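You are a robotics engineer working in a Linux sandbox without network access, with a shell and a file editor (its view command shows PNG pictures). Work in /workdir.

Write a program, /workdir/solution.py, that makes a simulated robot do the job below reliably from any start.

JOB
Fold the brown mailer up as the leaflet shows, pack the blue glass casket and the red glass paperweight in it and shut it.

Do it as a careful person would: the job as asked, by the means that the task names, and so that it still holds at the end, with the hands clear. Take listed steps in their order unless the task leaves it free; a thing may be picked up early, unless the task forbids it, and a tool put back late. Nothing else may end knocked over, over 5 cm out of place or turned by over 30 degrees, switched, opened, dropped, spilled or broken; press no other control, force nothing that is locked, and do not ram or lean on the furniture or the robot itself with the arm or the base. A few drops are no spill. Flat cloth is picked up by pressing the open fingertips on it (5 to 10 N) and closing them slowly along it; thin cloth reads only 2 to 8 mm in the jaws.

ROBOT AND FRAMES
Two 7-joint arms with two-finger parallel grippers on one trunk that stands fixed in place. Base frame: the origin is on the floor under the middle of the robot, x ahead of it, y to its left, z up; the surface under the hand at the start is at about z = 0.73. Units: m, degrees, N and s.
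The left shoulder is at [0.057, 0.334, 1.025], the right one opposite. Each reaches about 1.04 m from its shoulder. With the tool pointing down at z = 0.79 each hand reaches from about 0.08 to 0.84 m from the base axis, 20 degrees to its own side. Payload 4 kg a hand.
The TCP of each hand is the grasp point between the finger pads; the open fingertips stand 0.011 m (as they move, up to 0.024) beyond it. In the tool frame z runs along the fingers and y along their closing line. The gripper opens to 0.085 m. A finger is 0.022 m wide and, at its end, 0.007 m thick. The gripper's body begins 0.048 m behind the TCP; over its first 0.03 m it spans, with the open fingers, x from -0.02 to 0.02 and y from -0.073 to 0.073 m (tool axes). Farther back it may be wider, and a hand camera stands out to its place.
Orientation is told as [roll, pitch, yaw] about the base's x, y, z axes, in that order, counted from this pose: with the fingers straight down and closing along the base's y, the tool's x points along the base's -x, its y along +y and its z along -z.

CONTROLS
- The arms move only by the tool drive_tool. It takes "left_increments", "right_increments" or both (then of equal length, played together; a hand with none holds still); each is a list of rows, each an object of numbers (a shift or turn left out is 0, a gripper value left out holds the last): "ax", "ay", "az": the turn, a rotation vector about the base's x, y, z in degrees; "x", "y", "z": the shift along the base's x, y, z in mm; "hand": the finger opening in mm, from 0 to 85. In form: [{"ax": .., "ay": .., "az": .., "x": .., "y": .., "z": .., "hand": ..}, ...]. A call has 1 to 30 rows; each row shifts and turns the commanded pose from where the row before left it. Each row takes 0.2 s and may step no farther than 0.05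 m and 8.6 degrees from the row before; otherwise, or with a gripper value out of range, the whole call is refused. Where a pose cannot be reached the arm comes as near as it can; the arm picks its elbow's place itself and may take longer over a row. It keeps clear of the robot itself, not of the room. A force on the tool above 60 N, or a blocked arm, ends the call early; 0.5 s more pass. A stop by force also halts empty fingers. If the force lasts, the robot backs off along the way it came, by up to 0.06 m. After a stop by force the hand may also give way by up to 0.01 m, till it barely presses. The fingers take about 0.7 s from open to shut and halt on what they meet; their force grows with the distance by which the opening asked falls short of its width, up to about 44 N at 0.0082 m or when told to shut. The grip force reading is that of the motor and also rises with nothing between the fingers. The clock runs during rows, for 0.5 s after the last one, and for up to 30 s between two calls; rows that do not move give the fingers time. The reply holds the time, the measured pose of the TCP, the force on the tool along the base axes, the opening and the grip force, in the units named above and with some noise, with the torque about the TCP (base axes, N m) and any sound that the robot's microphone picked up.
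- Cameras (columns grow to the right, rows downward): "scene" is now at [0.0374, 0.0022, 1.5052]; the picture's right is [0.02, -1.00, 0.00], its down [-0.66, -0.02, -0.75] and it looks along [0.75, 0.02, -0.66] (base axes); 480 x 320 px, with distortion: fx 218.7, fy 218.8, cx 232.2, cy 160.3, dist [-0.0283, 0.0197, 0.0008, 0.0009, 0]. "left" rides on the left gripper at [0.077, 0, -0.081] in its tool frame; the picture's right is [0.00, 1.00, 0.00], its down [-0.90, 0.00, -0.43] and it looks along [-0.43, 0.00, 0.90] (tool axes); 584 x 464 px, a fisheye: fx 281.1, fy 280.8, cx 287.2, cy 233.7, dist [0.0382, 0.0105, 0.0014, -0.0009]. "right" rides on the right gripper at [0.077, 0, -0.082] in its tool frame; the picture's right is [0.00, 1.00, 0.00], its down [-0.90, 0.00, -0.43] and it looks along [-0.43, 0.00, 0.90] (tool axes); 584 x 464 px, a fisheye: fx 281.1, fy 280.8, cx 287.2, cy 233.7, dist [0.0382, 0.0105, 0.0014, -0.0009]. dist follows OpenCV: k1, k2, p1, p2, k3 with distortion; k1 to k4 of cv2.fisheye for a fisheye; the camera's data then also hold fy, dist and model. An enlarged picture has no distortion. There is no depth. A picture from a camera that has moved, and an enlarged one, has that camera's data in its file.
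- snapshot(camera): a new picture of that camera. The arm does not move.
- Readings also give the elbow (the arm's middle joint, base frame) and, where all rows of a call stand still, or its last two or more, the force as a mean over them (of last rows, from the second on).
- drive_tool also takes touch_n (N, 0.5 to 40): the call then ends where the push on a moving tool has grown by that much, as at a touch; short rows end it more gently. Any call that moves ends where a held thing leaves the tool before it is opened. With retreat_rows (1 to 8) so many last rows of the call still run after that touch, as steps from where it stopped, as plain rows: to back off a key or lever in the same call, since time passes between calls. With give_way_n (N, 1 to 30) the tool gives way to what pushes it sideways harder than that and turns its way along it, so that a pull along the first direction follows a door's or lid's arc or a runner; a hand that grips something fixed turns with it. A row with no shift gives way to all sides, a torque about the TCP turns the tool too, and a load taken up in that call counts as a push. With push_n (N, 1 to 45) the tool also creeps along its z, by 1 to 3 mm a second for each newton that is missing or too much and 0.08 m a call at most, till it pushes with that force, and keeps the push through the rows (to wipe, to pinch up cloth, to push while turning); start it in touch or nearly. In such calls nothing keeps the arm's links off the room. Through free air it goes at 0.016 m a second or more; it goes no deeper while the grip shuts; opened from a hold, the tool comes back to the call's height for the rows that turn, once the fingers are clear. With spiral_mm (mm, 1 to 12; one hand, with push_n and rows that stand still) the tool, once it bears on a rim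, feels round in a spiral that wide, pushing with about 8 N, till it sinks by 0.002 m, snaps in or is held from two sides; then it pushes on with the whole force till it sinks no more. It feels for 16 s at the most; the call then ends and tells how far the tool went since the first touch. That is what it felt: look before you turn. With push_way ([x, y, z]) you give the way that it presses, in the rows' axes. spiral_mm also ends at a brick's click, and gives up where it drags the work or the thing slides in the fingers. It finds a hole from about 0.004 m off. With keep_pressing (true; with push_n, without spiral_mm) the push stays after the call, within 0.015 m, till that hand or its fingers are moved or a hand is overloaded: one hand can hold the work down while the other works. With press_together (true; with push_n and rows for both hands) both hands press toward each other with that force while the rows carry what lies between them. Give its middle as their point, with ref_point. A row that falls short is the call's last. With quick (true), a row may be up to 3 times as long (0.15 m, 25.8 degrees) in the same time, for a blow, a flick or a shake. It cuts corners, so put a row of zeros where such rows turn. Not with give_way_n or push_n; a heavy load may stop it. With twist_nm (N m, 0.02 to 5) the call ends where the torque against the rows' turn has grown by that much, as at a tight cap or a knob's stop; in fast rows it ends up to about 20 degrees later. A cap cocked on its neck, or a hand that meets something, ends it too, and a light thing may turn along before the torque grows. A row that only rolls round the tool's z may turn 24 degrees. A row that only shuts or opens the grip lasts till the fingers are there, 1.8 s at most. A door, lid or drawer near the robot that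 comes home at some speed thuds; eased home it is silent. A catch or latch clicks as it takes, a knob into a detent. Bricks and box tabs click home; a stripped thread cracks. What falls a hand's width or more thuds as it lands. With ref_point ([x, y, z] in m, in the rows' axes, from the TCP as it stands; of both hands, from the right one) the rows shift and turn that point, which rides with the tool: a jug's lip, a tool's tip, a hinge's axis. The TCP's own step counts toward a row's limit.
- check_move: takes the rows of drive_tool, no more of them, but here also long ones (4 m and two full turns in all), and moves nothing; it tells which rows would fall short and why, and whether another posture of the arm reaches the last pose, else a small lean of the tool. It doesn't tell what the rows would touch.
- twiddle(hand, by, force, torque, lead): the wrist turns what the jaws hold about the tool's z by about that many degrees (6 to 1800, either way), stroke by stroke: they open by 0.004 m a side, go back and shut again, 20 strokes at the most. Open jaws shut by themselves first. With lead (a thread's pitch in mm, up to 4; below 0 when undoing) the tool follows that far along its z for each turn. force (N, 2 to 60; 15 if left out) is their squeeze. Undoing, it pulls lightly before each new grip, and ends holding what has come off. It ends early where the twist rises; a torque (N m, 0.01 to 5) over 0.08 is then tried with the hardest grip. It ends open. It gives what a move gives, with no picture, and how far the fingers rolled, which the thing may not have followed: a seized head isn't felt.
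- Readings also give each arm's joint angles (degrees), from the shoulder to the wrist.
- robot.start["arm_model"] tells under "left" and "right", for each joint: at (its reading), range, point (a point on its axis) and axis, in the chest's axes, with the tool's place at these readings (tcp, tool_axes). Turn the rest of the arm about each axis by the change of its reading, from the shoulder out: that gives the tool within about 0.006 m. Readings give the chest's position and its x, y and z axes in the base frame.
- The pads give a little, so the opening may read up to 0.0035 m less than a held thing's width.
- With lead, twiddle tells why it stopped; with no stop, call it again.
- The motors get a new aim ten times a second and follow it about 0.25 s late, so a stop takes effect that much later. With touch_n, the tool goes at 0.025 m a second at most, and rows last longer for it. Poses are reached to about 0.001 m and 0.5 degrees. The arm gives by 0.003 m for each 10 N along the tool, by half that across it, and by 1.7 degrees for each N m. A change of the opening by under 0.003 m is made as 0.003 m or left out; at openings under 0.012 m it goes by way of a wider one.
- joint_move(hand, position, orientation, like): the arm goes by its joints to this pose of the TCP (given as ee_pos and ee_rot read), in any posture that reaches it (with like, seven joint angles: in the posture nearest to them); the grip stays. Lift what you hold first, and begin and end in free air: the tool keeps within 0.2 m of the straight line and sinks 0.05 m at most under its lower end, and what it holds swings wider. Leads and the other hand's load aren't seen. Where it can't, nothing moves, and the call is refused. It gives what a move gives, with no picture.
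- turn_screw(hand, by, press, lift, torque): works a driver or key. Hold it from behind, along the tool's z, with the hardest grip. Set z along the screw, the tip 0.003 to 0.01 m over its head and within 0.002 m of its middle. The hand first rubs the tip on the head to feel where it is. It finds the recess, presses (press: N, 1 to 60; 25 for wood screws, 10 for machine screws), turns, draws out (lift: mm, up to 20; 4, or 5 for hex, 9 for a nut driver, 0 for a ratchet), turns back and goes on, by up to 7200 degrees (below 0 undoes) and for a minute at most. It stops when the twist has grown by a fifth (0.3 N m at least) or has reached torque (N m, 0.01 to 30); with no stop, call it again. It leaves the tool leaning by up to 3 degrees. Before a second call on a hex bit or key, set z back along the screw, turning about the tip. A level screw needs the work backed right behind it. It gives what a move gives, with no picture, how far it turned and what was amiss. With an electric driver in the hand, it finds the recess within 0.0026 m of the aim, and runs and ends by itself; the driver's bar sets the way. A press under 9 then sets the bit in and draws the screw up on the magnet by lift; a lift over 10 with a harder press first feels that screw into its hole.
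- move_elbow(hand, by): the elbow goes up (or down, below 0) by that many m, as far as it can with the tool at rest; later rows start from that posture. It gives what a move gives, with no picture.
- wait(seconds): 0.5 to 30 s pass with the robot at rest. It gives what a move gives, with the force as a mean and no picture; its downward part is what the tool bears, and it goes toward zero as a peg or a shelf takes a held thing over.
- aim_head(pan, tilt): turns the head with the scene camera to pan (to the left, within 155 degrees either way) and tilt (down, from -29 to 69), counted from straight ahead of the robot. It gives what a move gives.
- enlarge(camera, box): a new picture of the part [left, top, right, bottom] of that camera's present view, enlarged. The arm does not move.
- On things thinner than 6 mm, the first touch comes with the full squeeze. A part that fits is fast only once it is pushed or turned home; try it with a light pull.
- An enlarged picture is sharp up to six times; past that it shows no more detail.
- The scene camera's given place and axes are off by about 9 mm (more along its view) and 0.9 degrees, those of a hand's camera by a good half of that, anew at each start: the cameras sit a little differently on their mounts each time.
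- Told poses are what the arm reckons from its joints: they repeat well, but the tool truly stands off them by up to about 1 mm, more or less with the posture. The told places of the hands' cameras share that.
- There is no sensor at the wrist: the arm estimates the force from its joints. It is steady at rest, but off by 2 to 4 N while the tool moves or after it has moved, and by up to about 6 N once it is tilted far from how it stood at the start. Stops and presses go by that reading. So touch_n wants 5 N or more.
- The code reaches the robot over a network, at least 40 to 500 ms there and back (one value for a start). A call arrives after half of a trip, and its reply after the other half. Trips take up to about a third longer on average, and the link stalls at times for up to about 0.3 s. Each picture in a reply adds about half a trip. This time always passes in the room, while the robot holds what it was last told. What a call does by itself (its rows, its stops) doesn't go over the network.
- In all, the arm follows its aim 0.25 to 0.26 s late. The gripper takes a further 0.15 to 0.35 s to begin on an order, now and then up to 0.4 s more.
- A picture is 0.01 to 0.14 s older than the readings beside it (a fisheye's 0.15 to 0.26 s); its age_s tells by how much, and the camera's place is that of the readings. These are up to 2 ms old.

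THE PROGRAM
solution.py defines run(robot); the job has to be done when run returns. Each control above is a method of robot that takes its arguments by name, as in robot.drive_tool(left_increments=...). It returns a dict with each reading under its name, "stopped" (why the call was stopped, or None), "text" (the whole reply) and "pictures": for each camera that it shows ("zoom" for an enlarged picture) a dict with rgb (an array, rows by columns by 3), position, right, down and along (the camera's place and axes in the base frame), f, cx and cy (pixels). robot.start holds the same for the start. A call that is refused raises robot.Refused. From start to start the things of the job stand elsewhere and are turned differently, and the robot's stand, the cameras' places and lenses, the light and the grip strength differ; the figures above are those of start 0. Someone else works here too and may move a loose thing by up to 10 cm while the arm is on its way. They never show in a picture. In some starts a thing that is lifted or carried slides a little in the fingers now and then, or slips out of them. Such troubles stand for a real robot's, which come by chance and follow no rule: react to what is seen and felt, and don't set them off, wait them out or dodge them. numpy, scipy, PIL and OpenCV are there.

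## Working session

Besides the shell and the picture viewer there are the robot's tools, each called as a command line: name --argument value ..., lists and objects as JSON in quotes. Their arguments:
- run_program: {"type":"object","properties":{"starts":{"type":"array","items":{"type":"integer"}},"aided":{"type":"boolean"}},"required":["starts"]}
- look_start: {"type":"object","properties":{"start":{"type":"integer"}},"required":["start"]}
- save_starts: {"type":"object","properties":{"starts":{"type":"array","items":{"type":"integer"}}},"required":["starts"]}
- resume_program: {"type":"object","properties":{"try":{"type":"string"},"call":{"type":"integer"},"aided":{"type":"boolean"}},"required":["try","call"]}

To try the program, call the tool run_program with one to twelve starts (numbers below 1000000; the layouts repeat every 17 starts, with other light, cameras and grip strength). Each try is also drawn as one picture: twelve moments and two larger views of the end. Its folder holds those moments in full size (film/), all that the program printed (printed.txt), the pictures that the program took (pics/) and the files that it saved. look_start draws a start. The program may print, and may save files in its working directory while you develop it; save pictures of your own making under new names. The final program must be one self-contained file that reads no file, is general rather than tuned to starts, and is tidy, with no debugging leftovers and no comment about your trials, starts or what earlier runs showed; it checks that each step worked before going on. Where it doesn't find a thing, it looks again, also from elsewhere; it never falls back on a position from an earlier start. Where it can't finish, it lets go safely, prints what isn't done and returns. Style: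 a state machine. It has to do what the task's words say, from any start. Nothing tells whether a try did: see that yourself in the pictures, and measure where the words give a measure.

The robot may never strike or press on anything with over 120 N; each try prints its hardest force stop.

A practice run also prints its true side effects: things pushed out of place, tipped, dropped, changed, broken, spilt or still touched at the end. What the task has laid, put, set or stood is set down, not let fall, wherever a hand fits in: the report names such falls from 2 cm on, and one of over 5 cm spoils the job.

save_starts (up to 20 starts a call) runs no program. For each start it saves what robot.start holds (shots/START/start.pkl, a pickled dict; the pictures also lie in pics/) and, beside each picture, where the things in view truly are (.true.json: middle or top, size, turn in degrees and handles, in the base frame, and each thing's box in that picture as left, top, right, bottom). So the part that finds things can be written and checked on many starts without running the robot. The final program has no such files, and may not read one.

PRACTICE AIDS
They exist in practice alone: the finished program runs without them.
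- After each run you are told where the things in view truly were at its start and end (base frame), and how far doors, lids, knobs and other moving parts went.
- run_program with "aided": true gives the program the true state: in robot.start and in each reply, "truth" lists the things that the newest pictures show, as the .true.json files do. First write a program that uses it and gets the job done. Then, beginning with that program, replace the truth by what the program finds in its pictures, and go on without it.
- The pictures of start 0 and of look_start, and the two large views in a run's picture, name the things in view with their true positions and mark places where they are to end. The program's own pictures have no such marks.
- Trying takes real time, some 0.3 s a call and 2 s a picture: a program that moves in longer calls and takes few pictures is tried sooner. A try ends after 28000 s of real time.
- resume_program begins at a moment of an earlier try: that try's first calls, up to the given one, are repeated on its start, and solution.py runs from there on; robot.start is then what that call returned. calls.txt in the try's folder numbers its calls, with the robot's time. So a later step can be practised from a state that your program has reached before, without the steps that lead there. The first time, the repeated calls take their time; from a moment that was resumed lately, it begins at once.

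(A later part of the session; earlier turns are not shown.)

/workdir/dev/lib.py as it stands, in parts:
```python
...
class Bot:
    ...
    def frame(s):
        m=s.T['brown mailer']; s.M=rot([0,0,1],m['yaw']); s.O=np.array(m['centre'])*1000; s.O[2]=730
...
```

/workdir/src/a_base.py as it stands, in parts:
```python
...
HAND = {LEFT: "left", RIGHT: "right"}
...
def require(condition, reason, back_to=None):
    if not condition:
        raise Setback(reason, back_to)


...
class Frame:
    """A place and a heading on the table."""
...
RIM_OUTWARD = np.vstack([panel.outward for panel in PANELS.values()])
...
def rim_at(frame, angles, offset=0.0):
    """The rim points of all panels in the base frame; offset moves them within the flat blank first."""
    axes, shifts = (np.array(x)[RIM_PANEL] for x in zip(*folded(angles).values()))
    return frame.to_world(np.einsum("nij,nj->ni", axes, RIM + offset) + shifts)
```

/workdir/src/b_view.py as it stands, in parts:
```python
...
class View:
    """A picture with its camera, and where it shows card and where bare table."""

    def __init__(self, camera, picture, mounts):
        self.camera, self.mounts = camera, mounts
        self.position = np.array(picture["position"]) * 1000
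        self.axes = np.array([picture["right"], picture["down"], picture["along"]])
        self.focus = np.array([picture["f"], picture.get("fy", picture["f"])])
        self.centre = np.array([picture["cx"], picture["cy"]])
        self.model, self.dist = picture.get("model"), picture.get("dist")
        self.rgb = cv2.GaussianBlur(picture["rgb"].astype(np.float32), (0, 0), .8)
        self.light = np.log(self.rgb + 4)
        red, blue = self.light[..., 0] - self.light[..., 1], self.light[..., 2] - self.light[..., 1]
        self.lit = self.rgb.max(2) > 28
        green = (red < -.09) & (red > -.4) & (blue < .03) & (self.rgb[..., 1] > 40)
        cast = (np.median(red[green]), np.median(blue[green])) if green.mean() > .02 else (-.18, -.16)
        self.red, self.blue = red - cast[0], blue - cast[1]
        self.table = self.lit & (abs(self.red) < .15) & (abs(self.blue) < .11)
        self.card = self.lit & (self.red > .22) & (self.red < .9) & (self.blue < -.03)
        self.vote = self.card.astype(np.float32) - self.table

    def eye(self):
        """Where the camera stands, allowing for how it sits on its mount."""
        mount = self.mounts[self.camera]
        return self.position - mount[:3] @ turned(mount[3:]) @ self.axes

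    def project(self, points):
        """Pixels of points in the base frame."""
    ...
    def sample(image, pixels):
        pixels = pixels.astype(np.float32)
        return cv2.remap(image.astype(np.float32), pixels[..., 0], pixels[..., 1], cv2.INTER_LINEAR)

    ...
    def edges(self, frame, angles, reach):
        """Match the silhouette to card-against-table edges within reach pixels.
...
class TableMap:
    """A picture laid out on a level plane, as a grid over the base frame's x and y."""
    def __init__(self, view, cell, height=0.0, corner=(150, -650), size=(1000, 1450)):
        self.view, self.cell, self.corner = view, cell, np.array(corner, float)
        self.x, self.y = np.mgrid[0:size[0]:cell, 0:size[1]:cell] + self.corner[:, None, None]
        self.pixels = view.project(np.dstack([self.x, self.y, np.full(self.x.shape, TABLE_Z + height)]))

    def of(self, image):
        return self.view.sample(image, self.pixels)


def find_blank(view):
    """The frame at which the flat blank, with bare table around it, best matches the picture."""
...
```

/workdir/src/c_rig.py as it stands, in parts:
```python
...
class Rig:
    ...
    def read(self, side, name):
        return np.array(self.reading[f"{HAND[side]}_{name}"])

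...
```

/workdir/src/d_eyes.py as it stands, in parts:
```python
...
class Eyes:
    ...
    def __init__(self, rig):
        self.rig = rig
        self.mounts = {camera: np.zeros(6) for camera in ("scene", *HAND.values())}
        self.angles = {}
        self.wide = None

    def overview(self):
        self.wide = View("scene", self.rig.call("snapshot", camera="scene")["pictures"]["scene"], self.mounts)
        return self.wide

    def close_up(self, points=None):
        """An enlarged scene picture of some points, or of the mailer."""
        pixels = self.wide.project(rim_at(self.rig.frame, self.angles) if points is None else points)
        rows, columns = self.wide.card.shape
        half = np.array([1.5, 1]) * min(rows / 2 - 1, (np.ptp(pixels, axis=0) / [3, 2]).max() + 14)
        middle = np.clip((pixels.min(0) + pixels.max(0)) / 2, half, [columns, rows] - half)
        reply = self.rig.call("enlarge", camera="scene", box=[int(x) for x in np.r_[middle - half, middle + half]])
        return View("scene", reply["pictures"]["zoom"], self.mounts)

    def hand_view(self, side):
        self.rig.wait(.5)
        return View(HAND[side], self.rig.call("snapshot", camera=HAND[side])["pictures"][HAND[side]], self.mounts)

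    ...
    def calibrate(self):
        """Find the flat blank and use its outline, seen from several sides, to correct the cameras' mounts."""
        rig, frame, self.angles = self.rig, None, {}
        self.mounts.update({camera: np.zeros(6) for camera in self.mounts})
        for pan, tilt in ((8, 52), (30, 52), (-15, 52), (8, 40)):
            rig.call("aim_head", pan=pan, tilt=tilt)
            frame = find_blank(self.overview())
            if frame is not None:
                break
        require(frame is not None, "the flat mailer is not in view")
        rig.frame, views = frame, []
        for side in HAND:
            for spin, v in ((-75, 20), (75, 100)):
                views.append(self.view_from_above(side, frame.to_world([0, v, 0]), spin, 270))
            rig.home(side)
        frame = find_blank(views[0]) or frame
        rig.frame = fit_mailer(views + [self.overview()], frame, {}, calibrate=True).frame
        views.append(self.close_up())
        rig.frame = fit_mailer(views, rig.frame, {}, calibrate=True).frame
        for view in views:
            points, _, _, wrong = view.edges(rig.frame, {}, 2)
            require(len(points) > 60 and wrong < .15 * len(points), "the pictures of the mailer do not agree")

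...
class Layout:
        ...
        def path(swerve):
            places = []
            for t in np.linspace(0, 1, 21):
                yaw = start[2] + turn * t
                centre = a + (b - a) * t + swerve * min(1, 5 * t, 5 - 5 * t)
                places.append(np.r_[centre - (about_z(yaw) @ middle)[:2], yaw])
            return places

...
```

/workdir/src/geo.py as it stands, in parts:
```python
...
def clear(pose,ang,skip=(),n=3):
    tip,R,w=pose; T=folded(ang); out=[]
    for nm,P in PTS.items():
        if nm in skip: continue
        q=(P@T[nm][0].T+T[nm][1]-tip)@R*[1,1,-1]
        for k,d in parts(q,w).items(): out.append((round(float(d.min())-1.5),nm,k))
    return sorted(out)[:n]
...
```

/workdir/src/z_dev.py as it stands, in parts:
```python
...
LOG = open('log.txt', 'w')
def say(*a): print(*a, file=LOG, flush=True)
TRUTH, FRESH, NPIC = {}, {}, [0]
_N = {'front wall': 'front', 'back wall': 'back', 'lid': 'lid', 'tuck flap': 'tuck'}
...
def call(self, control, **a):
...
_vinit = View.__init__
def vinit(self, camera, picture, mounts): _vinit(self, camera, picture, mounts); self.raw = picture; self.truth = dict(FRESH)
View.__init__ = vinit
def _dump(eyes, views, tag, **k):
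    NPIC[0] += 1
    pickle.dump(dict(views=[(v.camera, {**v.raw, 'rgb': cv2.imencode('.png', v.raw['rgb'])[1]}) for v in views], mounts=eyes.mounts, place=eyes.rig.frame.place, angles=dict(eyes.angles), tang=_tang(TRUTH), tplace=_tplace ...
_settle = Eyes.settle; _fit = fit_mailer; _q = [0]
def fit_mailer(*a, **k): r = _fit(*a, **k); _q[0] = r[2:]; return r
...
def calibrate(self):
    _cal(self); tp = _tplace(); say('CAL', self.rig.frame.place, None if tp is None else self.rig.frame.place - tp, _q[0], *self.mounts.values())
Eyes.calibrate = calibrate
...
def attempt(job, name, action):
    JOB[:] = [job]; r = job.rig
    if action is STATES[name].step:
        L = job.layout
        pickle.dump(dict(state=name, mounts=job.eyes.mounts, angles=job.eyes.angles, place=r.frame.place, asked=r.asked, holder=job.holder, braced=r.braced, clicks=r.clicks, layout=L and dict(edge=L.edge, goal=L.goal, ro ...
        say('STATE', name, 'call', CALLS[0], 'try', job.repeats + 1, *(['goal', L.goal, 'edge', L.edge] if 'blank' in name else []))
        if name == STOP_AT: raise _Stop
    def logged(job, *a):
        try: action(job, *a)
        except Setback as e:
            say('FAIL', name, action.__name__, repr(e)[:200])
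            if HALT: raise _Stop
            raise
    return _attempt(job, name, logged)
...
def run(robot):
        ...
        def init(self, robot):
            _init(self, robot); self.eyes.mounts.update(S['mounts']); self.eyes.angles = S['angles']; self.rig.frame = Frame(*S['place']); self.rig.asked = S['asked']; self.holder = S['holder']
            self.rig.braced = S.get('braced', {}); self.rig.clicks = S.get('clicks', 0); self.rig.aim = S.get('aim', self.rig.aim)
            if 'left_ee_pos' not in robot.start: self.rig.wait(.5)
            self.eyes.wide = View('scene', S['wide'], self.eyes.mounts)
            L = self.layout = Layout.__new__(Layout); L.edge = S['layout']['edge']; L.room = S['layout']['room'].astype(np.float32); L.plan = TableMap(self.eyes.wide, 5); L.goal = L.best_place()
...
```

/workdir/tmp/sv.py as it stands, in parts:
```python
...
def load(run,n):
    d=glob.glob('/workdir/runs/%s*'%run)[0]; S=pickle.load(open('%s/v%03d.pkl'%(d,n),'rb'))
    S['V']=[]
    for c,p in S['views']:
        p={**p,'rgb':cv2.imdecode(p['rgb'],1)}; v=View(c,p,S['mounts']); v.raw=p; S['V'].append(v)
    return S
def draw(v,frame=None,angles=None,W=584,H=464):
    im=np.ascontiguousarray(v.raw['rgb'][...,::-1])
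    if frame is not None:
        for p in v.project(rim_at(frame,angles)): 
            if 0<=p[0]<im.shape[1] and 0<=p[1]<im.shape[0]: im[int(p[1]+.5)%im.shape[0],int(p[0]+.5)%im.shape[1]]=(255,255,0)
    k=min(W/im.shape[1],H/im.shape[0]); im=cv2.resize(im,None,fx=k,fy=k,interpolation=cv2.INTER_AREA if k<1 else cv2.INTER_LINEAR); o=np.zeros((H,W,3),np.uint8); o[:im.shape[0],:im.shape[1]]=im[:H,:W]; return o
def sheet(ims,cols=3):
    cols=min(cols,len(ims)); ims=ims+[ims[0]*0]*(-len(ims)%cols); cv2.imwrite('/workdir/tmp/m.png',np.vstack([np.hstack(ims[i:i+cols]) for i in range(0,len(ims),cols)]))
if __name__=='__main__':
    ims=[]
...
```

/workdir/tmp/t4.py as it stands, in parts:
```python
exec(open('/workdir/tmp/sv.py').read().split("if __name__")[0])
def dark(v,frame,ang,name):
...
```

```bash
cd /workdir; cat > tmp/cal.py <<'EOF'
import sys,json,glob
from PIL import Image
sys.path.insert(0,'/workdir/tmp'); from sv import *
def pics(run):
    out=[]
    for f in sorted(glob.glob('/workdir/runs/%s/pics/*.json'%run)):
        j=json.load(open(f)); n=f.split('/')[-1][:-5]; out.append((n,j,f[:-5]+'.png'))
    return out
def mk(item,mounts):
    n,j,f=item; p={**j,'rgb':np.array(Image.open(f).convert('RGB'))}; cam=n.split('_')[1].replace('zoom','scene'); v=View(cam,p,mounts); v.raw=p; return v
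if __name__=='__main__':
    P=pics(sys.argv[1])[3:10]; print([p[0] for p in P]); print({k:v for k,v in P[1][1].items()})
    M={c:np.zeros(6) for c in('scene','left','right')}; V=[mk(p,M) for p in P]
    fr=find_blank(V[0]); print(fr.place); fr=find_blank(V[1]) or fr; print(fr.place)
    f=fit_mailer(V[1:6],fr,{},calibrate=True); print(f.frame.place,f[2:]); f=fit_mailer(V[1:5]+V[6:],f.frame,{},calibrate=True); print(f.frame.place,f[2:],*M.values())
    for v in V[1:]: e=v.edges(f.frame,{},2); print(v.camera,len(e[0]),e[3])
    sheet([draw(v,f.frame,{}) for v in V[1:]])
EOF
python3 tmp/cal.py 052_start16 | cut -c1-300;  python3 tmp/cal.py 052_start1 | cut -c1-300
```

```text
['006_scene', '011_left', '015_left', '020_right', '025_right', '028_scene', '029_zoom']
{'position': [0.5974, 0.099, 1.0698], 'right': [-0.9828, 0.1238, -0.1367], 'down': [0.0598, 0.9153, 0.3983], 'along': [0.1744, 0.3833, -0.907], 'f': 281.1, 'cx': 287.2, 'cy': 233.7, 'fy': 280.8, 'dist': [0.0382, 0.0105, 0.0014, -0.0009], 'model': 'fisheye', 'age_s': 0.171}
[654.  78.  36.]
[638.  78.  36.]
[630.   64.3  36.3] (1260, 0.9610983981693364)
[630.2  64.3  36.4] (1275, 0.9762633996937213) [  2.4 -19.6   5.2  -0.2  -0.6  -0.8] [-0.2  6.4 19.6 -0.2  0.  -0.2] [-3.1 -5.2 -1.4 -0.5  0.4 -0.5]
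left 216 0
left 273 12
right 261 0
right 249 4
scene 261 33
scene 273 15
['006_scene', '011_left', '015_left', '020_right', '025_right', '028_scene', '029_zoom']
{'position': [0.5718, 0.2703, 1.0762], 'right': [-0.9764, -0.1699, -0.1336], 'down': [-0.2096, 0.8953, 0.3931], 'along': [0.0528, 0.4119, -0.9098], 'f': 281.1, 'cx': 287.2, 'cy': 233.7, 'fy': 280.8, 'dist': [0.0382, 0.0105, 0.0014, -0.0009], 'model': 'fisheye', 'age_s': 0.172}
[598. 286. -96.]
[606. 278. -96.]
[594.9 281.1 -95.7] (857, 0.9284940411700975)
[594.9 281.2 -95.8] (898, 0.9403141361256544) [ -3.1   1.1 -16.4  -0.1   0.2   0.2] [-2.4 -4.8  1.6  0.4 -0.2 -0.6] [ 0.2 -3.6 -5.8 -1.5  0.  -0.1]
left 198 0
left 231 5
right 87 0
right 91 22
scene 250 25
scene 291 15
```

View /workdir/tmp/m.png

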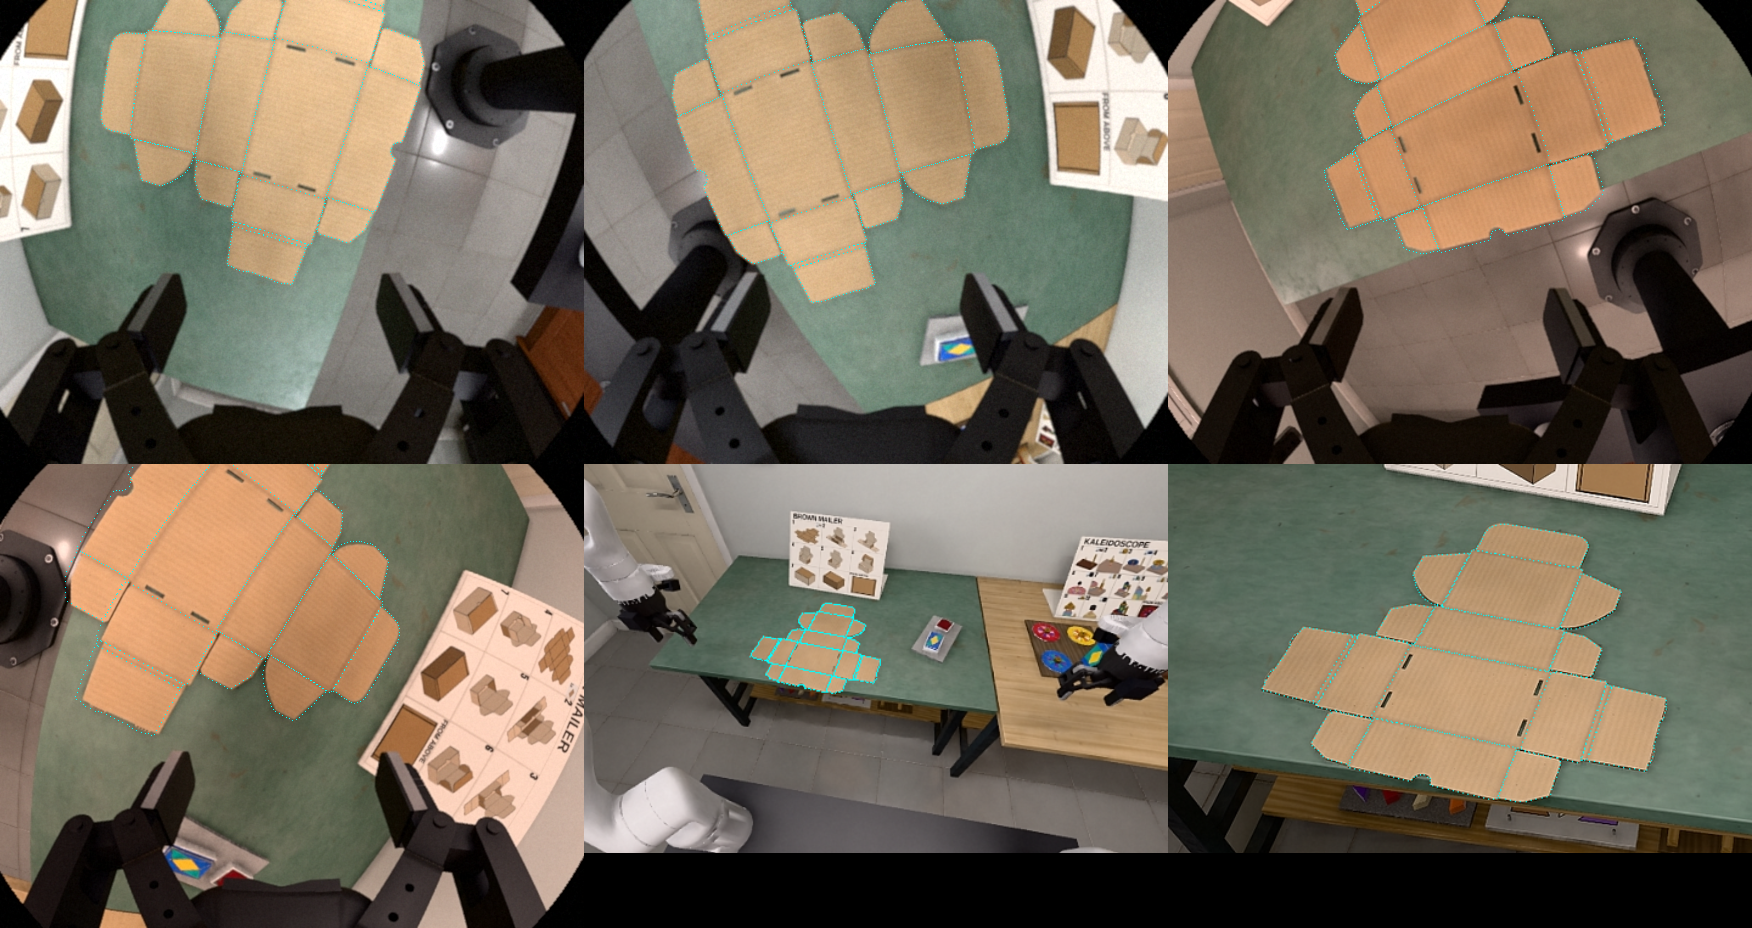

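```bash
cd /workdir; cat > tmp/cast.py <<'EOF'
import sys; sys.path.insert(0,'/workdir/tmp'); from cal import *
def est(v):
    g=np.mgrid[480:800:8,-100:500:8,730:731].reshape(3,-1).T.astype(float); px=v.project(g)[None]
    L=v.light; r=v.sample(L[...,0]-L[...,1],px)[0]; b=v.sample(L[...,2]-L[...,1],px)[0]; G=v.sample(v.rgb[...,1],px)[0]; ok=G>40
    r,b,G=r[ok],b[ok],G[ok]
    if len(r)<50: return None
    m=abs(r-np.percentile(r,15))<.1
    c=r>np.median(r[m])+.35
    return np.median(r[m]),np.median(b[m]),m.mean(),np.percentile(r[m],5),np.percentile(r[m],95),np.median(G[m]),*(( np.median(r[c]),np.median(b[c])) if c.sum()>20 else (0,0))
M={c:np.zeros(6) for c in('scene','left','right')}
for run in sys.argv[1:]:
    D={}
    for p in pics(run):
        e=est(mk(p,M))
        if e: D.setdefault(p[0].split('_')[1],[]).append(e)
    for k,v in D.items(): v=np.array(v); print(run,k,len(v),'med',np.median(v,0).round(2).tolist(),'sd',v[:,:2].std(0).round(3).tolist(),'range',v[:,0].min().round(2),v[:,0].max().round(2))
EOF
python3 tmp/cast.py 049_start5 052_start0 052_start1 052_start2 052_start16
```

```text
049_start5 left 23 med [-0.2, -0.23, 0.45, -0.27, -0.15, 94.12, 0.21, -0.38] sd [0.165, 0.086] range -0.24 0.26
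049_start5 right 17 med [-0.16, -0.27, 0.63, -0.22, -0.1, 97.9, 0.24, -0.39] sd [0.165, 0.098] range -0.18 0.31
049_start5 scene 11 med [-0.17, -0.23, 0.48, -0.21, -0.1, 97.86, 0.23, -0.38] sd [0.062, 0.059] range -0.19 0.04
049_start5 zoom 37 med [-0.18, -0.25, 0.35, -0.23, -0.13, 91.64, 0.25, -0.39] sd [0.036, 0.035] range -0.19 0.04
052_start0 left 12 med [-0.12, -0.22, 0.36, -0.18, -0.07, 79.44, 0.27, -0.37] sd [0.012, 0.015] range -0.13 -0.09
052_start0 right 12 med [-0.15, -0.24, 0.36, -0.19, -0.09, 79.17, 0.27, -0.39] sd [0.03, 0.022] range -0.16 -0.08
052_start0 scene 4 med [-0.18, -0.17, 0.3, -0.24, -0.11, 90.39, 0.19, -0.31] sd [0.001, 0.0] range -0.18 -0.18
052_start0 zoom 19 med [-0.2, -0.18, 0.35, -0.24, -0.14, 88.23, 0.19, -0.32] sd [0.009, 0.017] range -0.22 -0.19
052_start1 left 9 med [-0.16, -0.12, 0.4, -0.23, -0.1, 136.64, 0.19, -0.28] sd [0.008, 0.004] range -0.16 -0.14
052_start1 right 9 med [-0.01, -0.19, 0.41, -0.07, 0.02, 119.0, 0.0, 0.0] sd [0.009, 0.005] range -0.03 0.0
052_start1 scene 9 med [-0.14, -0.13, 0.41, -0.19, -0.1, 117.03, 0.21, -0.28] sd [0.0, 0.0] range -0.14 -0.14
052_start1 zoom 4 med [-0.14, -0.13, 0.39, -0.2, -0.11, 116.92, 0.21, -0.28] sd [0.0, 0.0] range -0.14 -0.14
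052_start2 left 4 med [-0.16, -0.11, 0.38, -0.22, -0.11, 105.8, 0.21, -0.29] sd [0.016, 0.01] range -0.19 -0.15
052_start2 right 4 med [-0.07, -0.15, 0.1, -0.12, 0.0, 117.19, 0.1, -0.14] sd [0.11, 0.042] range -0.18 0.07
052_start2 scene 4 med [-0.25, -0.09, 0.41, -0.29, -0.22, 112.67, 0.14, -0.24] sd [0.006, 0.003] range -0.27 -0.25
052_start2 zoom 3 med [-0.26, -0.09, 0.4, -0.29, -0.22, 111.71, 0.14, -0.24] sd [0.009, 0.004] range -0.28 -0.26
052_start16 left 7 med [-0.12, -0.24, 0.43, -0.17, -0.06, 119.18, 0.23, -0.39] sd [0.017, 0.014] range -0.14 -0.09
052_start16 right 7 med [-0.13, -0.24, 0.33, -0.19, -0.09, 110.97, 0.21, -0.37] sd [0.087, 0.035] range -0.17 0.08
052_start16 scene 9 med [-0.16, -0.22, 0.4, -0.19, -0.11, 120.84, 0.21, -0.35] sd [0.006, 0.012] range -0.17 -0.15
052_start16 zoom 9 med [-0.16, -0.21, 0.42, -0.19, -0.11, 118.56, 0.21, -0.35] sd [0.006, 0.012] range -0.17 -0.15
```

```bash
cd /workdir; python3 - <<'EOF'
p='src/b_view.py'; s=open(p).read()
s=s.replace('''    def __init__(self, camera, picture, mounts):
        self.camera, self.mounts = camera, mounts
''','''    def __init__(self, camera, picture, mounts, casts):
        self.camera, self.mounts = camera, mounts
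''')
a=s.index("        green = (red < -.09)"); b=s.index("        self.table = self.lit")
s=s[:a]+'''        if camera not in casts:
            casts[camera] = self.table_colour(red, blue)
        self.red, self.blue = red - casts[camera][0], blue - casts[camera][1]
'''+s[b:]
s=s.replace('''    def eye(self):''','''    def table_colour(self, red, blue):
        """The table's colour as this camera shows it: the greenest that is common in front of the robot."""
        plan = TableMap(self, 8, corner=(400, -300), size=(600, 1000))
        colours = np.dstack([plan.of(red), plan.of(blue)])[plan.of(self.rgb[..., 1]) > 40]
        require(len(colours) > 100, "the table is not in view")
        near = colours.max(1) <= np.percentile(colours.max(1), 12)
        for _ in range(4):
            colour = np.median(colours[near], axis=0)
            near = abs(colours - colour).max(1) < .1
        return colour

    def eye(self):''')
open(p,'w').write(s)
p='src/d_eyes.py'; s=open(p).read()
s=s.replace('''        self.angles = {}
        self.wide = None

    def overview(self):
        self.wide = View("scene", self.rig.call("snapshot", camera="scene")["pictures"]["scene"], self.mounts)
        return self.wide
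''','''        self.casts, self.angles = {}, {}
        self.wide = None

    def snapshot(self, camera):
        return View(camera, self.rig.call("snapshot", camera=camera)["pictures"][camera], self.mounts, self.casts)

    def overview(self):
        self.wide = self.snapshot("scene")
        return self.wide
''')
s=s.replace('''reply["pictures"]["zoom"], self.mounts)''','''reply["pictures"]["zoom"], self.mounts, self.casts)''')
s=s.replace('''        return View(HAND[side], self.rig.call("snapshot", camera=HAND[side])["pictures"][HAND[side]], self.mounts)''','''        return self.snapshot(HAND[side])''')
s=s.replace('''        rig, frame, self.angles = self.rig, None, {}
''','''        rig, frame, self.angles, self.casts = self.rig, None, {}, {}
''')
open(p,'w').write(s)
p='src/z_dev.py'; s=open(p).read()
s=s.replace("def vinit(self, camera, picture, mounts): _vinit(self, camera, picture, mounts)","def vinit(self, camera, picture, *a): _vinit(self, camera, picture, *a)")
s=s.replace("mounts=eyes.mounts, place","mounts=eyes.mounts, casts=eyes.casts, place").replace("mounts=job.eyes.mounts, angles","mounts=job.eyes.mounts, casts=job.eyes.casts, angles")
s=s.replace("self.eyes.wide = View('scene', S['wide'], self.eyes.mounts)","self.eyes.casts.update(S.get('casts', dict(left=(-.2, -.23), right=(-.16, -.27)))); self.eyes.wide = View('scene', S['wide'], self.eyes.mounts, self.eyes.casts)")
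s=s.replace("_q[0], *self.mounts.values())","_q[0], *self.mounts.values(), *[(c * 100).round() for c in map(np.array, self.casts.values())])")
s=s.replace("TRUTH, FRESH, NPIC =","_print = print\ndef print(*a, **k): _print(*a, **k) if k else _print('PRINT', *a, file=LOG, flush=True) or (str(a[0]).startswith(('Not done', 'The mailer is', 'crash')) and _print(str(a[0])[:60]))\nTRUTH, FRESH, NPIC =")
open(p,'w').write(s)
p='tmp/sv.py'; s=open(p).read()
s=s.replace("v=View(c,p,S['mounts'])","v=View(c,p,S['mounts'],S.setdefault('casts',dict(left=(-.2,-.23),right=(-.16,-.27),scene=(-.17,-.23))))")
open(p,'w').write(s)
p='tmp/cal.py'; s=open(p).read()
s=s.replace("v=View(cam,p,mounts)","v=View(cam,p,mounts,CAST)").replace("def mk(","CAST={}\ndef mk(")
s=s.replace("; print([p[0] for p in P]); print({k:v for k,v in P[1][1].items()})","")
s=s.replace("    for v in V[1:]: e=v.edges(f.frame,{},2); print(v.camera,len(e[0]),e[3])","    print([(len(e[0]),e[3]) for e in (v.edges(f.frame,{},2) for v in V[1:])],*[(c*100).round() for c in CAST.values()])")
open(p,'w').write(s)
EOF
cat > tmp/cal2.py <<'EOF'
import sys; sys.path.insert(0,'/workdir/tmp'); from cal import *
import cal
for run in sys.argv[1:]:
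    P=pics(run)[3:10]; M={c:np.zeros(6) for c in('scene','left','right')}; CAST.clear(); V=[mk(p,M) for p in P]
    fr=find_blank(V[1]); f=fit_mailer(V[1:6],fr,{},calibrate=True); W=V[1:5]+V[6:]; f=fit_mailer(W,f.frame,{},calibrate=True)
    print(run,f.frame.place,f[2:],*M.values(),*[(c*100).round() for c in CAST.values()])
    ms=[v.edges(f.frame,{},2) for v in W]; F0=[v.focus.copy() for v in W]; C0=[v.centre.copy() for v in W]; cams=list(M)
    for mode in (0,1,2):
        def mis(x):
            M.update(zip(cams,x[3:21].reshape(3,6))); e=x[21:30].reshape(3,3)
            for v,F,C in zip(W,F0,C0): k=e[cams.index(v.camera)]; v.focus=F*(1+k[0]/100*(mode>0)); v.centre=C+k[1:]*0
            rim=rim_at(Frame(*x[:3]),{},RIM_OUTWARD*x[30]*(mode>1))
            return np.concatenate([(v.project(rim[i])*n).sum(1)-s for v,(i,n,s,_) in zip(W,ms)]+[x[3:]/np.r_[[6,6,6,.6,.6,.6]*3,[3,3,3]*3,2]*.5])
        r=least_squares(mis,np.r_[f.frame.place,np.ravel(list(M.values())),np.zeros(10)],loss='cauchy',f_scale=.75)
        n=np.cumsum([0]+[len(m[0]) for m in ms]); print('  ',mode,r.x[:3],'cost %.0f'%r.cost,[round(float(np.sqrt(np.mean(r.fun[a:b]**2))),2) for a,b in zip(n,n[1:])],*r.x[3:21].reshape(3,6),'f%',r.x[21:30:3],'grow %.2f'%r.x[30])
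EOF
python3 tmp/cal2.py 049_start5 052_start0 052_start1 052_start2 052_start16 | cut -c1-250
```

```text
049_start5 [464.6 213.7 -93.3] (1198, 0.9975020815986678) [ -6.4   2.5 -23.1   0.3  -0.    0.7] [ -0.5  -3.1 -11.1   0.1  -0.5   0.2] [ 4.   1.7  7.3 -0.3  0.  -0.3] [-18. -24.] [-20. -25.] [-16. -26.]
   0 [464.6 213.6 -93.1] cost 85 [0.53, 0.5, 0.42, 0.46, 0.37] [ -7.9   3.  -23.3   0.3   0.1   0.8] [ -0.4  -3.1 -11.1   0.1  -0.6   0.3] [ 4.   1.7  7.3 -0.3 -0.  -0.1] f% [0. 0. 0.] grow 0.00
   1 [464.7 213.7 -93.3] cost 83 [0.51, 0.49, 0.4, 0.47, 0.37] [ -7.    2.6 -20.1   0.3   0.    0.7] [  0.1  -2.5 -14.9   0.2  -0.6   0.2] [ 4.1  2.   2.  -0.2  0.  -0.3] f% [ 0.4 -1.  -1.3] grow 0.00
   2 [464.4 213.9 -93.4] cost 74 [0.57, 0.54, 0.46, 0.51, 0.35] [-6.7  2.1 -9.5  0.3 -0.   0.5] [ -0.9  -3.6 -10.2   0.1  -0.4   0.1] [ 3.9  1.3  5.8 -0.2  0.1 -0.4] f% [ 1.3 -0.  -0.6] grow 0.56
052_start0 [591.3 221.1 -39.4] (1313, 0.9901960784313726) [ 3.  -2.9 -6.6 -0.1 -0.8 -0.3] [ 7.1  5.5 -4.8  0.3 -0.4 -0.4] [ 4.5  5.4 -4.9  0.6  0.2 -0.3] [-19. -18.] [ -9. -21.] [ -8. -21.]
   0 [591.1 221.2 -39.5] cost 128 [0.53, 0.58, 0.6, 0.67, 0.4] [ 4.7 -3.7 -6.5 -0.1 -0.9 -0.4] [ 7.2  5.6 -4.8  0.3 -0.4 -0.5] [ 4.3  5.4 -4.9  0.6  0.3 -0.4] f% [0. 0. 0.] grow 0.00
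   1 [591.3 220.8 -39.3] cost 107 [0.49, 0.5, 0.61, 0.61, 0.39] [-0.3 -4.3  2.9 -0.2 -0.6 -0.2] [ 7.3  5.6 -8.4  0.3 -0.5 -0.2] [ 3.1  3.7  5.2  0.3  0.4 -0.1] f% [ 1.1 -0.9  2.8] grow 0.00
   2 [591.3 220.8 -39.3] cost 106 [0.47, 0.48, 0.6, 0.59, 0.4] [ 0.2 -4.5  2.2 -0.2 -0.6 -0.2] [  7.2   5.7 -10.1   0.3  -0.5  -0.3] [ 3.2  4.1  4.3  0.3  0.4 -0.1] f% [ 1.2 -1.2  2.6] grow -0.21
052_start1 [595.1 280.5 -95.6] (1131, 0.9716494845360825) [ -4.9   1.5 -16.8  -0.1   0.2   0.3] [-2.7 -5.3  1.5  0.3 -0.2 -0.5] [-1.1  2.3  5.2 -0.1  0.3 -0.1] [-16. -14.] [-17. -13.] [ -2. -20.]
   0 [595.1 280.5 -95.6] cost 88 [0.55, 0.54, 0.52, 0.59, 0.38] [ -5.6   1.5 -16.9  -0.1   0.3   0.3] [-2.7 -5.3  1.5  0.3 -0.2 -0.5] [-1.2  2.3  5.2 -0.1  0.3 -0.1] f% [0. 0. 0.] grow 0.00
   1 [595.2 280.6 -95.7] cost 85 [0.53, 0.54, 0.5, 0.57, 0.39] [-5.8 -0.1 -5.6 -0.2  0.3  0.3] [-1.9 -4.3 -3.8  0.5 -0.3 -0.5] [-0.9  2.9  0.9 -0.   0.3 -0.2] f% [ 1.2 -1.3 -1.1] grow 0.00
   2 [595.2 280.6 -95.7] cost 85 [0.53, 0.54, 0.5, 0.58, 0.39] [-5.8 -0.2 -5.1 -0.2  0.3  0.3] [-2.  -4.3 -3.5  0.5 -0.3 -0.5] [-0.9  2.8  1.  -0.   0.3 -0.2] f% [ 1.3 -1.3 -1.1] grow 0.03
052_start2 [585.8  75.2 -53.4] (1363, 0.9883973894126178) [  9.2 -14.4  -7.8   0.1  -0.3  -0.2] [-0.5  1.4 -4.9  0.6  0.6 -0.6] [ 3.7 -3.7 -6.3  0.1  0.3 -0.5] [-25. -10.] [-15. -11.] [-15. -11.]
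   0 [585.6  75.5 -53.6] cost 119 [0.57, 0.61, 0.54, 0.5, 0.37] [ 11.9 -14.6  -7.7   0.1  -0.4  -0.4] [-0.7  1.3 -4.9  0.6  0.7 -0.8] [ 3.6 -3.7 -6.4  0.1  0.4 -0.7] f% [0. 0. 0.] grow 0.00
   1 [585.6  75.1 -53.4] cost 108 [0.54, 0.55, 0.55, 0.5, 0.36] [  8.9 -15.4   1.9   0.1  -0.3  -0.2] [ -0.1   1.  -11.8   0.6   0.5  -0.6] [ 3.  -4.5  5.6  0.   0.4 -0.5] f% [ 1.  -1.7  3. ] grow 0.00
   2 [585.6  75.1 -53.4] cost 107 [0.52, 0.51, 0.55, 0.49, 0.36] [  9.1 -15.4   0.1   0.1  -0.3  -0.2] [ -0.    1.3 -13.7   0.6   0.5  -0.6] [ 3.2 -4.2  4.1  0.   0.4 -0.5] f% [ 1.  -2.1  2.7] grow -0.23
052_start16 [630.5  64.3  36.8] (1269, 0.9664889565879665) [ -0.5 -19.4   5.4  -0.2  -0.4  -0.5] [ 0.3  5.8 20.4 -0.2 -0.2  0.1] [-3.2 -4.4 -0.4 -0.3  0.3 -0.2] [-15. -23.] [-11. -25.] [-12. -22.]
   0 [630.5  64.3  36.7] cost 100 [0.55, 0.51, 0.58, 0.59, 0.32] [  0.3 -19.6   5.4  -0.2  -0.5  -0.6] [ 0.4  5.7 20.4 -0.2 -0.1  0. ] [-3.3 -4.4 -0.3 -0.3  0.3 -0.3] f% [0. 0. 0.] grow 0.00
   1 [630.5  64.2  36.8] cost 97 [0.5, 0.48, 0.58, 0.64, 0.32] [ -1.  -19.4   3.8  -0.2  -0.4  -0.5] [ 0.2  5.9 17.6 -0.1 -0.1  0.1] [-3.7 -4.6  7.2 -0.4  0.3 -0.2] f% [-0.2 -0.7  1.9] grow 0.00
   2 [630.1  64.2  36.5] cost 92 [0.47, 0.42, 0.55, 0.61, 0.32] [  1.5 -19.7   5.2  -0.2  -0.5  -0.7] [-0.3  6.7 16.4 -0.1 -0.  -0.1] [-3.9 -4.4  4.6 -0.4  0.5 -0.4] f% [ 0.2 -0.8  1.4] grow -0.39
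```

```bash
cd /workdir; cat > tmp/mis.py <<'EOF'
import sys; sys.path.insert(0,'/workdir/tmp'); from sv import *
ims=[]
for a in sys.argv[2:]:
    S=load(sys.argv[1],int(a)); f=fit_mailer(S['V'],Frame(*S['place']),S['angles'],S.get('free',())); print(a,f.frame.place,S['tplace'],f[2:])
    for v in S['V']:
        i,n,seen,wrong=v.edges(f.frame,f.angles,3); px=v.project(rim_at(f.frame,f.angles)); e=(px[i]*n).sum(1)-seen
        g=fit_mailer([v],f.frame,f.angles); print('  ',v.camera,len(i),wrong,'rms %.2f mean %.2f'%(np.sqrt((e**2).mean()),e.mean()),'alone',g.frame.place-f.frame.place,g.points,'%.2f'%g.share)
        im=np.ascontiguousarray(v.raw['rgb'][...,::-1])
        for p in px: cv2.circle(im,tuple(int(x) for x in p.round()),0,(255,255,0))
        for p,x in zip(px[i],e): cv2.circle(im,tuple(int(x) for x in p.round()),1,(0,255,0) if abs(x)<2 else (0,0,255))
        v.raw['rgb']=im[...,::-1]; ims.append(draw(v))
sheet(ims)
EOF
sed -i 's/dict(left=(-.2,-.23),right=(-.16,-.27),scene=(-.17,-.23))/dict(left=(-.2,-.23),right=(-.16,-.27),scene=(-.17,-.23)) if "start5" in d else dict(left=(-.12,-.24),right=(-.12,-.23),scene=(-.16,-.22))/' tmp/sv.py; python3 tmp/mis.py 052_start16 7 8
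```

```text
7 [495.1 151.9 -52.2] [494. 149. -51.] (366, 0.6815642458100558)
   left 129 62 rms 1.30 mean -0.42 alone [-3.9 -1.7 -0.1] 197 0.96
   right 98 17 rms 1.40 mean -0.58 alone [ 2.  -1.3 -0.2] 113 0.96
   scene 180 63 rms 0.51 mean -0.13 alone [ 0.4  0.4 -0.2] 180 0.71
8 [475.8 200.7 -85.9] [473. 198. -85.] (218, 0.759581881533101)
   scene 218 67 rms 0.41 mean 0.02 alone [-0. -0.  0.] 218 0.76
```

View /workdir/tmp/m.png

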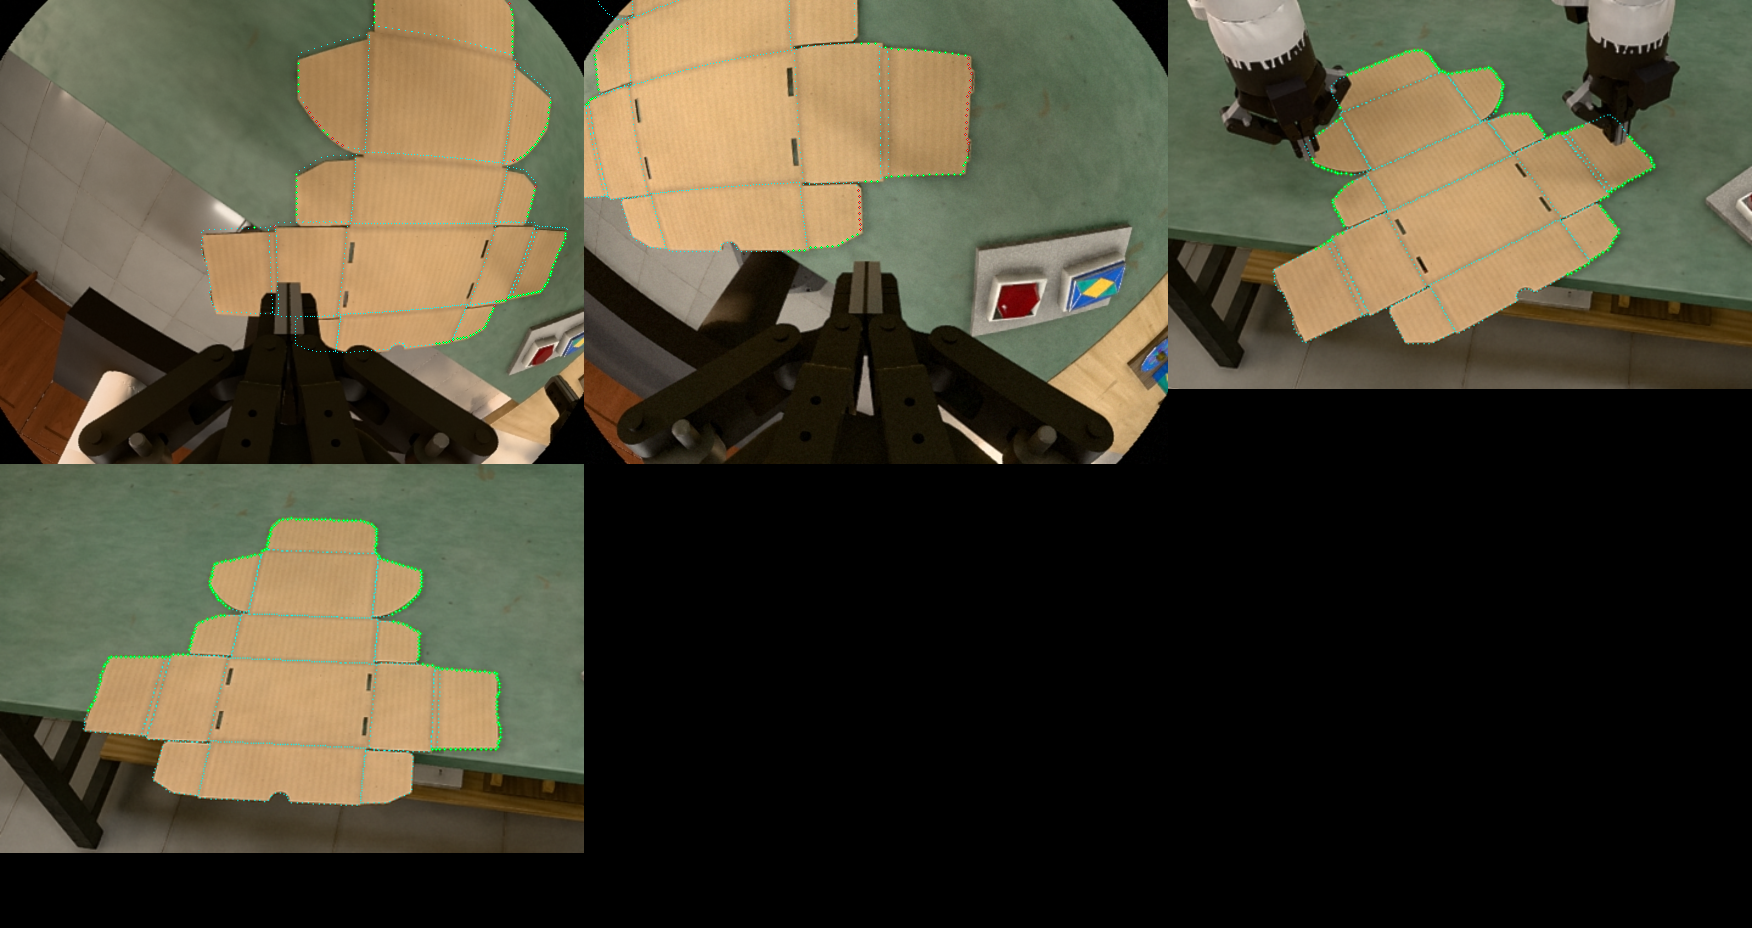

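```bash
cd /workdir; cat > tmp/cal3.py <<'EOF'
import sys; sys.path.insert(0,'/workdir/tmp'); from cal import *
for run,ns in (('052_start16',(1,3,5,7)),('052_start0',(1,3,5)),('052_start2',(1,)),('049_start5',(2,3,4))):
    P=pics(run)[3:10]; M={c:np.zeros(6) for c in('scene','left','right')}; CAST.clear(); V=[mk(p,M) for p in P]
    fr=find_blank(V[1]); f=fit_mailer(V[1:6],fr,{},calibrate=True); W=V[1:5]+V[6:]; f=fit_mailer(W,f.frame,{},calibrate=True)
    G=[(0,v,{},v.edges(f.frame,{},2)) for v in W]; places=[f.frame.place]; T=[]
    for n in ns:
        S=load(run,n); T.append(S['tplace'])
        for c,p in S['views']:
            v=View(c,{**p,'rgb':cv2.imdecode(p['rgb'],1)},M,CAST); g=fit_mailer([v],Frame(*S['place']),S['tang']); G.append((len(places),v,S['tang'],v.edges(g.frame,S['tang'],2)))
        places.append(g.frame.place)
    F0=[g[1].focus.copy() for g in G]; C0=[g[1].centre.copy() for g in G]; cams=list(M); K=3*len(places); print(run); M0=np.ravel(list(M.values()))
    for mode in (0,1,2):
        def mis(x):
            y=x[K:]; M.update(zip(cams,y[:18].reshape(3,6))); e=y[18:27].reshape(3,3); out=[]
            for (k,v,A,(i,n,s,_)),F,C in zip(G,F0,C0):
                q=e[cams.index(v.camera)]; v.focus=F*(1+q[0]/100*(mode>0)); v.centre=C+q[1:]*(mode>1)
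                out.append((v.project(rim_at(Frame(*x[3*k:3*k+3]),A,RIM_OUTWARD*y[27])[i])*n).sum(1)-s)
            return np.concatenate(out+[y/np.r_[[6,6,10,.6,.6,.6]*3,[3,3,3]*3,2]*.5])
        r=least_squares(mis,np.r_[np.ravel(places),M0,np.zeros(10)],loss='cauchy',f_scale=.75,x_scale='jac',max_nfev=25); y=r.x[K:]
        n=np.cumsum([0]+[len(g[3][0]) for g in G]); print('  ',mode,'cost %.0f'%r.cost,[round(float(np.sqrt(np.mean(r.fun[a:b]**2))),1) for a,b in zip(n,n[1:])],*y[:18].reshape(3,6),'f%',y[18:27:3],'c',*(y[18:27].reshape(3,3)[:,1:] if mode>1 else []),'grow %.2f'%y[27],'err',*(r.x[3:K].reshape(-1,3)-T))
EOF
python3 tmp/cal3.py | cut -c1-420 | sed 's/  */ /g'
```

```text
052_start16
 0 cost 280 [0.6, 0.5, 0.6, 0.6, 0.4, 0.4, 0.4, 0.4, 0.5, 0.6, 0.5, 0.8, 1.0, 0.3, 0.7, 0.5, 0.5] [ -6.3 -18.9 5.1 -0.2 -0.1 0. ] [ 1.2 7.3 20.5 0.1 -0.5 0.6] [-1.2 -4.5 -0.3 -0.3 -0.2 0.4] f% [0. 0. 0.] c grow 0.05 err [ 0.5 1. -0.6] [0.1 0.3 0.2] [0.2 0.2 0.4] [ 0.6 1. -0.4]
 1 cost 279 [0.7, 0.5, 0.6, 0.6, 0.4, 0.4, 0.4, 0.4, 0.5, 0.6, 0.5, 0.8, 0.9, 0.3, 0.7, 0.5, 0.5] [ -6.3 -18.7 2.9 -0.2 -0.1 0. ] [ 1.3 7.4 20.7 0.1 -0.5 0.6] [-1.2 -4.6 0.7 -0.4 -0.2 0.4] f% [-0.2 0. 0.3] c grow 0.05 err [ 0.5 1. -0.6] [0.1 0.3 0.2] [0.3 0.2 0.5] [ 0.6 1. -0.3]
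 2 cost 266 [0.6, 0.5, 0.6, 0.6, 0.3, 0.4, 0.4, 0.3, 0.5, 0.6, 0.5, 0.6, 0.9, 0.3, 0.7, 0.6, 0.4] [ -5.9 -18.5 7.5 -0.4 -0.1 -0. ] [ 2.4 7.6 20.8 0. 0.1 0.6] [ 0.6 -4.8 0.7 -0.4 0.9 0.4] f% [0.2 0.1 0.3] c [-0.1 -3.2] [-3.5 -0.3] [-6.5 0.1] grow 0.04 err [ 0.3 1.3 -0.6] [-0.1 0.6 0.2] [-0.2 0.3 0.4] [ 0.4 1.4 -0.4]
052_start0
 0 cost 244 [0.6, 0.5, 0.7, 0.7, 0.4, 0.7, 0.7, 0.4, 0.6, 0.5, 0.3, 0.6, 0.4, 0.3] [-0.1 -2.4 -6.1 -0.1 -0.6 -0.1] [ 6.3 5.9 -4. 0.3 -0.4 -0.1] [ 3.8 5.8 -4.1 0.6 0.2 0. ] f% [-0. 0. 0.] c grow 0.15 err [ 0.6 -0.6 -0.2] [ 1. -0.2 -0.1] [ 0.6 -0.6 0.1]
 1 cost 236 [0.6, 0.5, 0.7, 0.6, 0.4, 0.7, 0.7, 0.4, 0.6, 0.6, 0.4, 0.6, 0.4, 0.3] [-2.1 -3.8 3.8 -0.2 -0.5 -0.1] [ 6.4 6. -3.1 0.3 -0.5 -0.1] [ 3.9 5.1 -0.4 0.5 0.2 0. ] f% [1.1 0.2 1.1] c grow 0.21 err [ 0.7 -0.6 -0.1] [ 1. -0.2 -0.1] [ 0.6 -0.7 0.1]
 2 cost 231 [0.6, 0.5, 0.6, 0.6, 0.4, 0.7, 0.7, 0.4, 0.6, 0.6, 0.3, 0.6, 0.4, 0.3] [-2.2 -3.2 32.3 -1.5 -0.5 -0.1] [ 5.7 5.4 -3.4 0.5 -0.8 -0.1] [ 4.5 4.4 -0.2 0.7 0.5 0. ] f% [4.1 0.2 1.1] c [ -0.5 -15.6] [2.1 1. ] [-1.7 1.5] grow 0.16 err [ 0.8 -0.8 -0.1] [ 0.8 -0.4 -0.1] [ 0.3 -0.9 0.1]
052_start2
 0 cost 165 [0.6, 0.6, 0.7, 0.5, 0.4, 0.5, 0.4, 0.4] [ 0.8 -14.2 -7.7 0.1 0.2 0.4] [-0.3 1.6 -4.4 0.6 0.3 0.1] [ 5.2 -2.7 -5.5 0.2 -0.2 0.1] f% [-0. 0. 0.] c grow 0.01 err [1.2 0. 0.3]
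 1 cost 162 [0.6, 0.6, 0.6, 0.5, 0.4, 0.5, 0.4, 0.4] [ 0.1 -14.8 0.5 0.1 0.2 0.4] [-0.3 1.6 -5.1 0.6 0.3 0.2] [ 5. -3.1 -3.2 0.1 -0.2 0.1] f% [ 0.9 -0.2 0.7] c grow 0.04 err [ 1.3 -0.1 0.4]
 2 cost 154 [0.6, 0.5, 0.6, 0.5, 0.4, 0.5, 0.4, 0.4] [ 0.7 -15. -3.1 0.2 0. 0.4] [-1.1 0.9 -4.7 1. -0.1 0.1] [ 6.6 -2.9 -3.8 0.1 0.8 0.1] f% [ 0.6 -0. 0.6] c [1.7 1.7] [2.7 2.2] [-5.7 -0.5] grow -0.09 err [1.1 0.1 0.3]
049_start5
 0 cost 155 [0.6, 0.5, 0.5, 0.5, 0.3, 0.8, 0.4, 0.6, 0.4, 0.5, 0.3] [ -5.5 3.2 -19.7 0.3 -0.1 0.5] [-0.6 -3.7 -9.9 0.1 -0.4 0. ] [ 3.4 0.8 8.4 -0.3 0.2 -0.4] f% [0. 0. 0.] c grow 0.61 err [-0.4 1. -0.4] [-0.9 0.9 -0.2] [-0.5 0.8 -0.5]
 1 cost 153 [0.6, 0.5, 0.5, 0.5, 0.4, 0.8, 0.4, 0.7, 0.4, 0.5, 0.3] [ -6.6 2.8 -13.1 0.3 -0. 0.5] [-0.7 -3.8 -9.2 0.1 -0.4 0. ] [ 3.5 0.8 7.2 -0.3 0.2 -0.4] f% [ 0.8 0.2 -0.3] c grow 0.62 err [-0.4 1. -0.4] [-0.9 0.9 -0.2] [-0.5 0.9 -0.5]
 2 cost 151 [0.6, 0.5, 0.5, 0.5, 0.3, 0.8, 0.3, 0.6, 0.4, 0.5, 0.3] [ -6.4 2.1 -15.1 0.3 0.1 0.5] [-0. -3.8 -9.6 0.1 -0.1 0.1] [ 2.5 0.5 7.1 -0.2 -0.1 -0.4] f% [ 0.7 0.1 -0.3] c [-1.7 0.4] [-2.2 0.1] [2.1 0.8] grow 0.59 err [-0.5 1. -0.4] [-1. 0.9 -0.2] [-0.6 0.9 -0.5]
```

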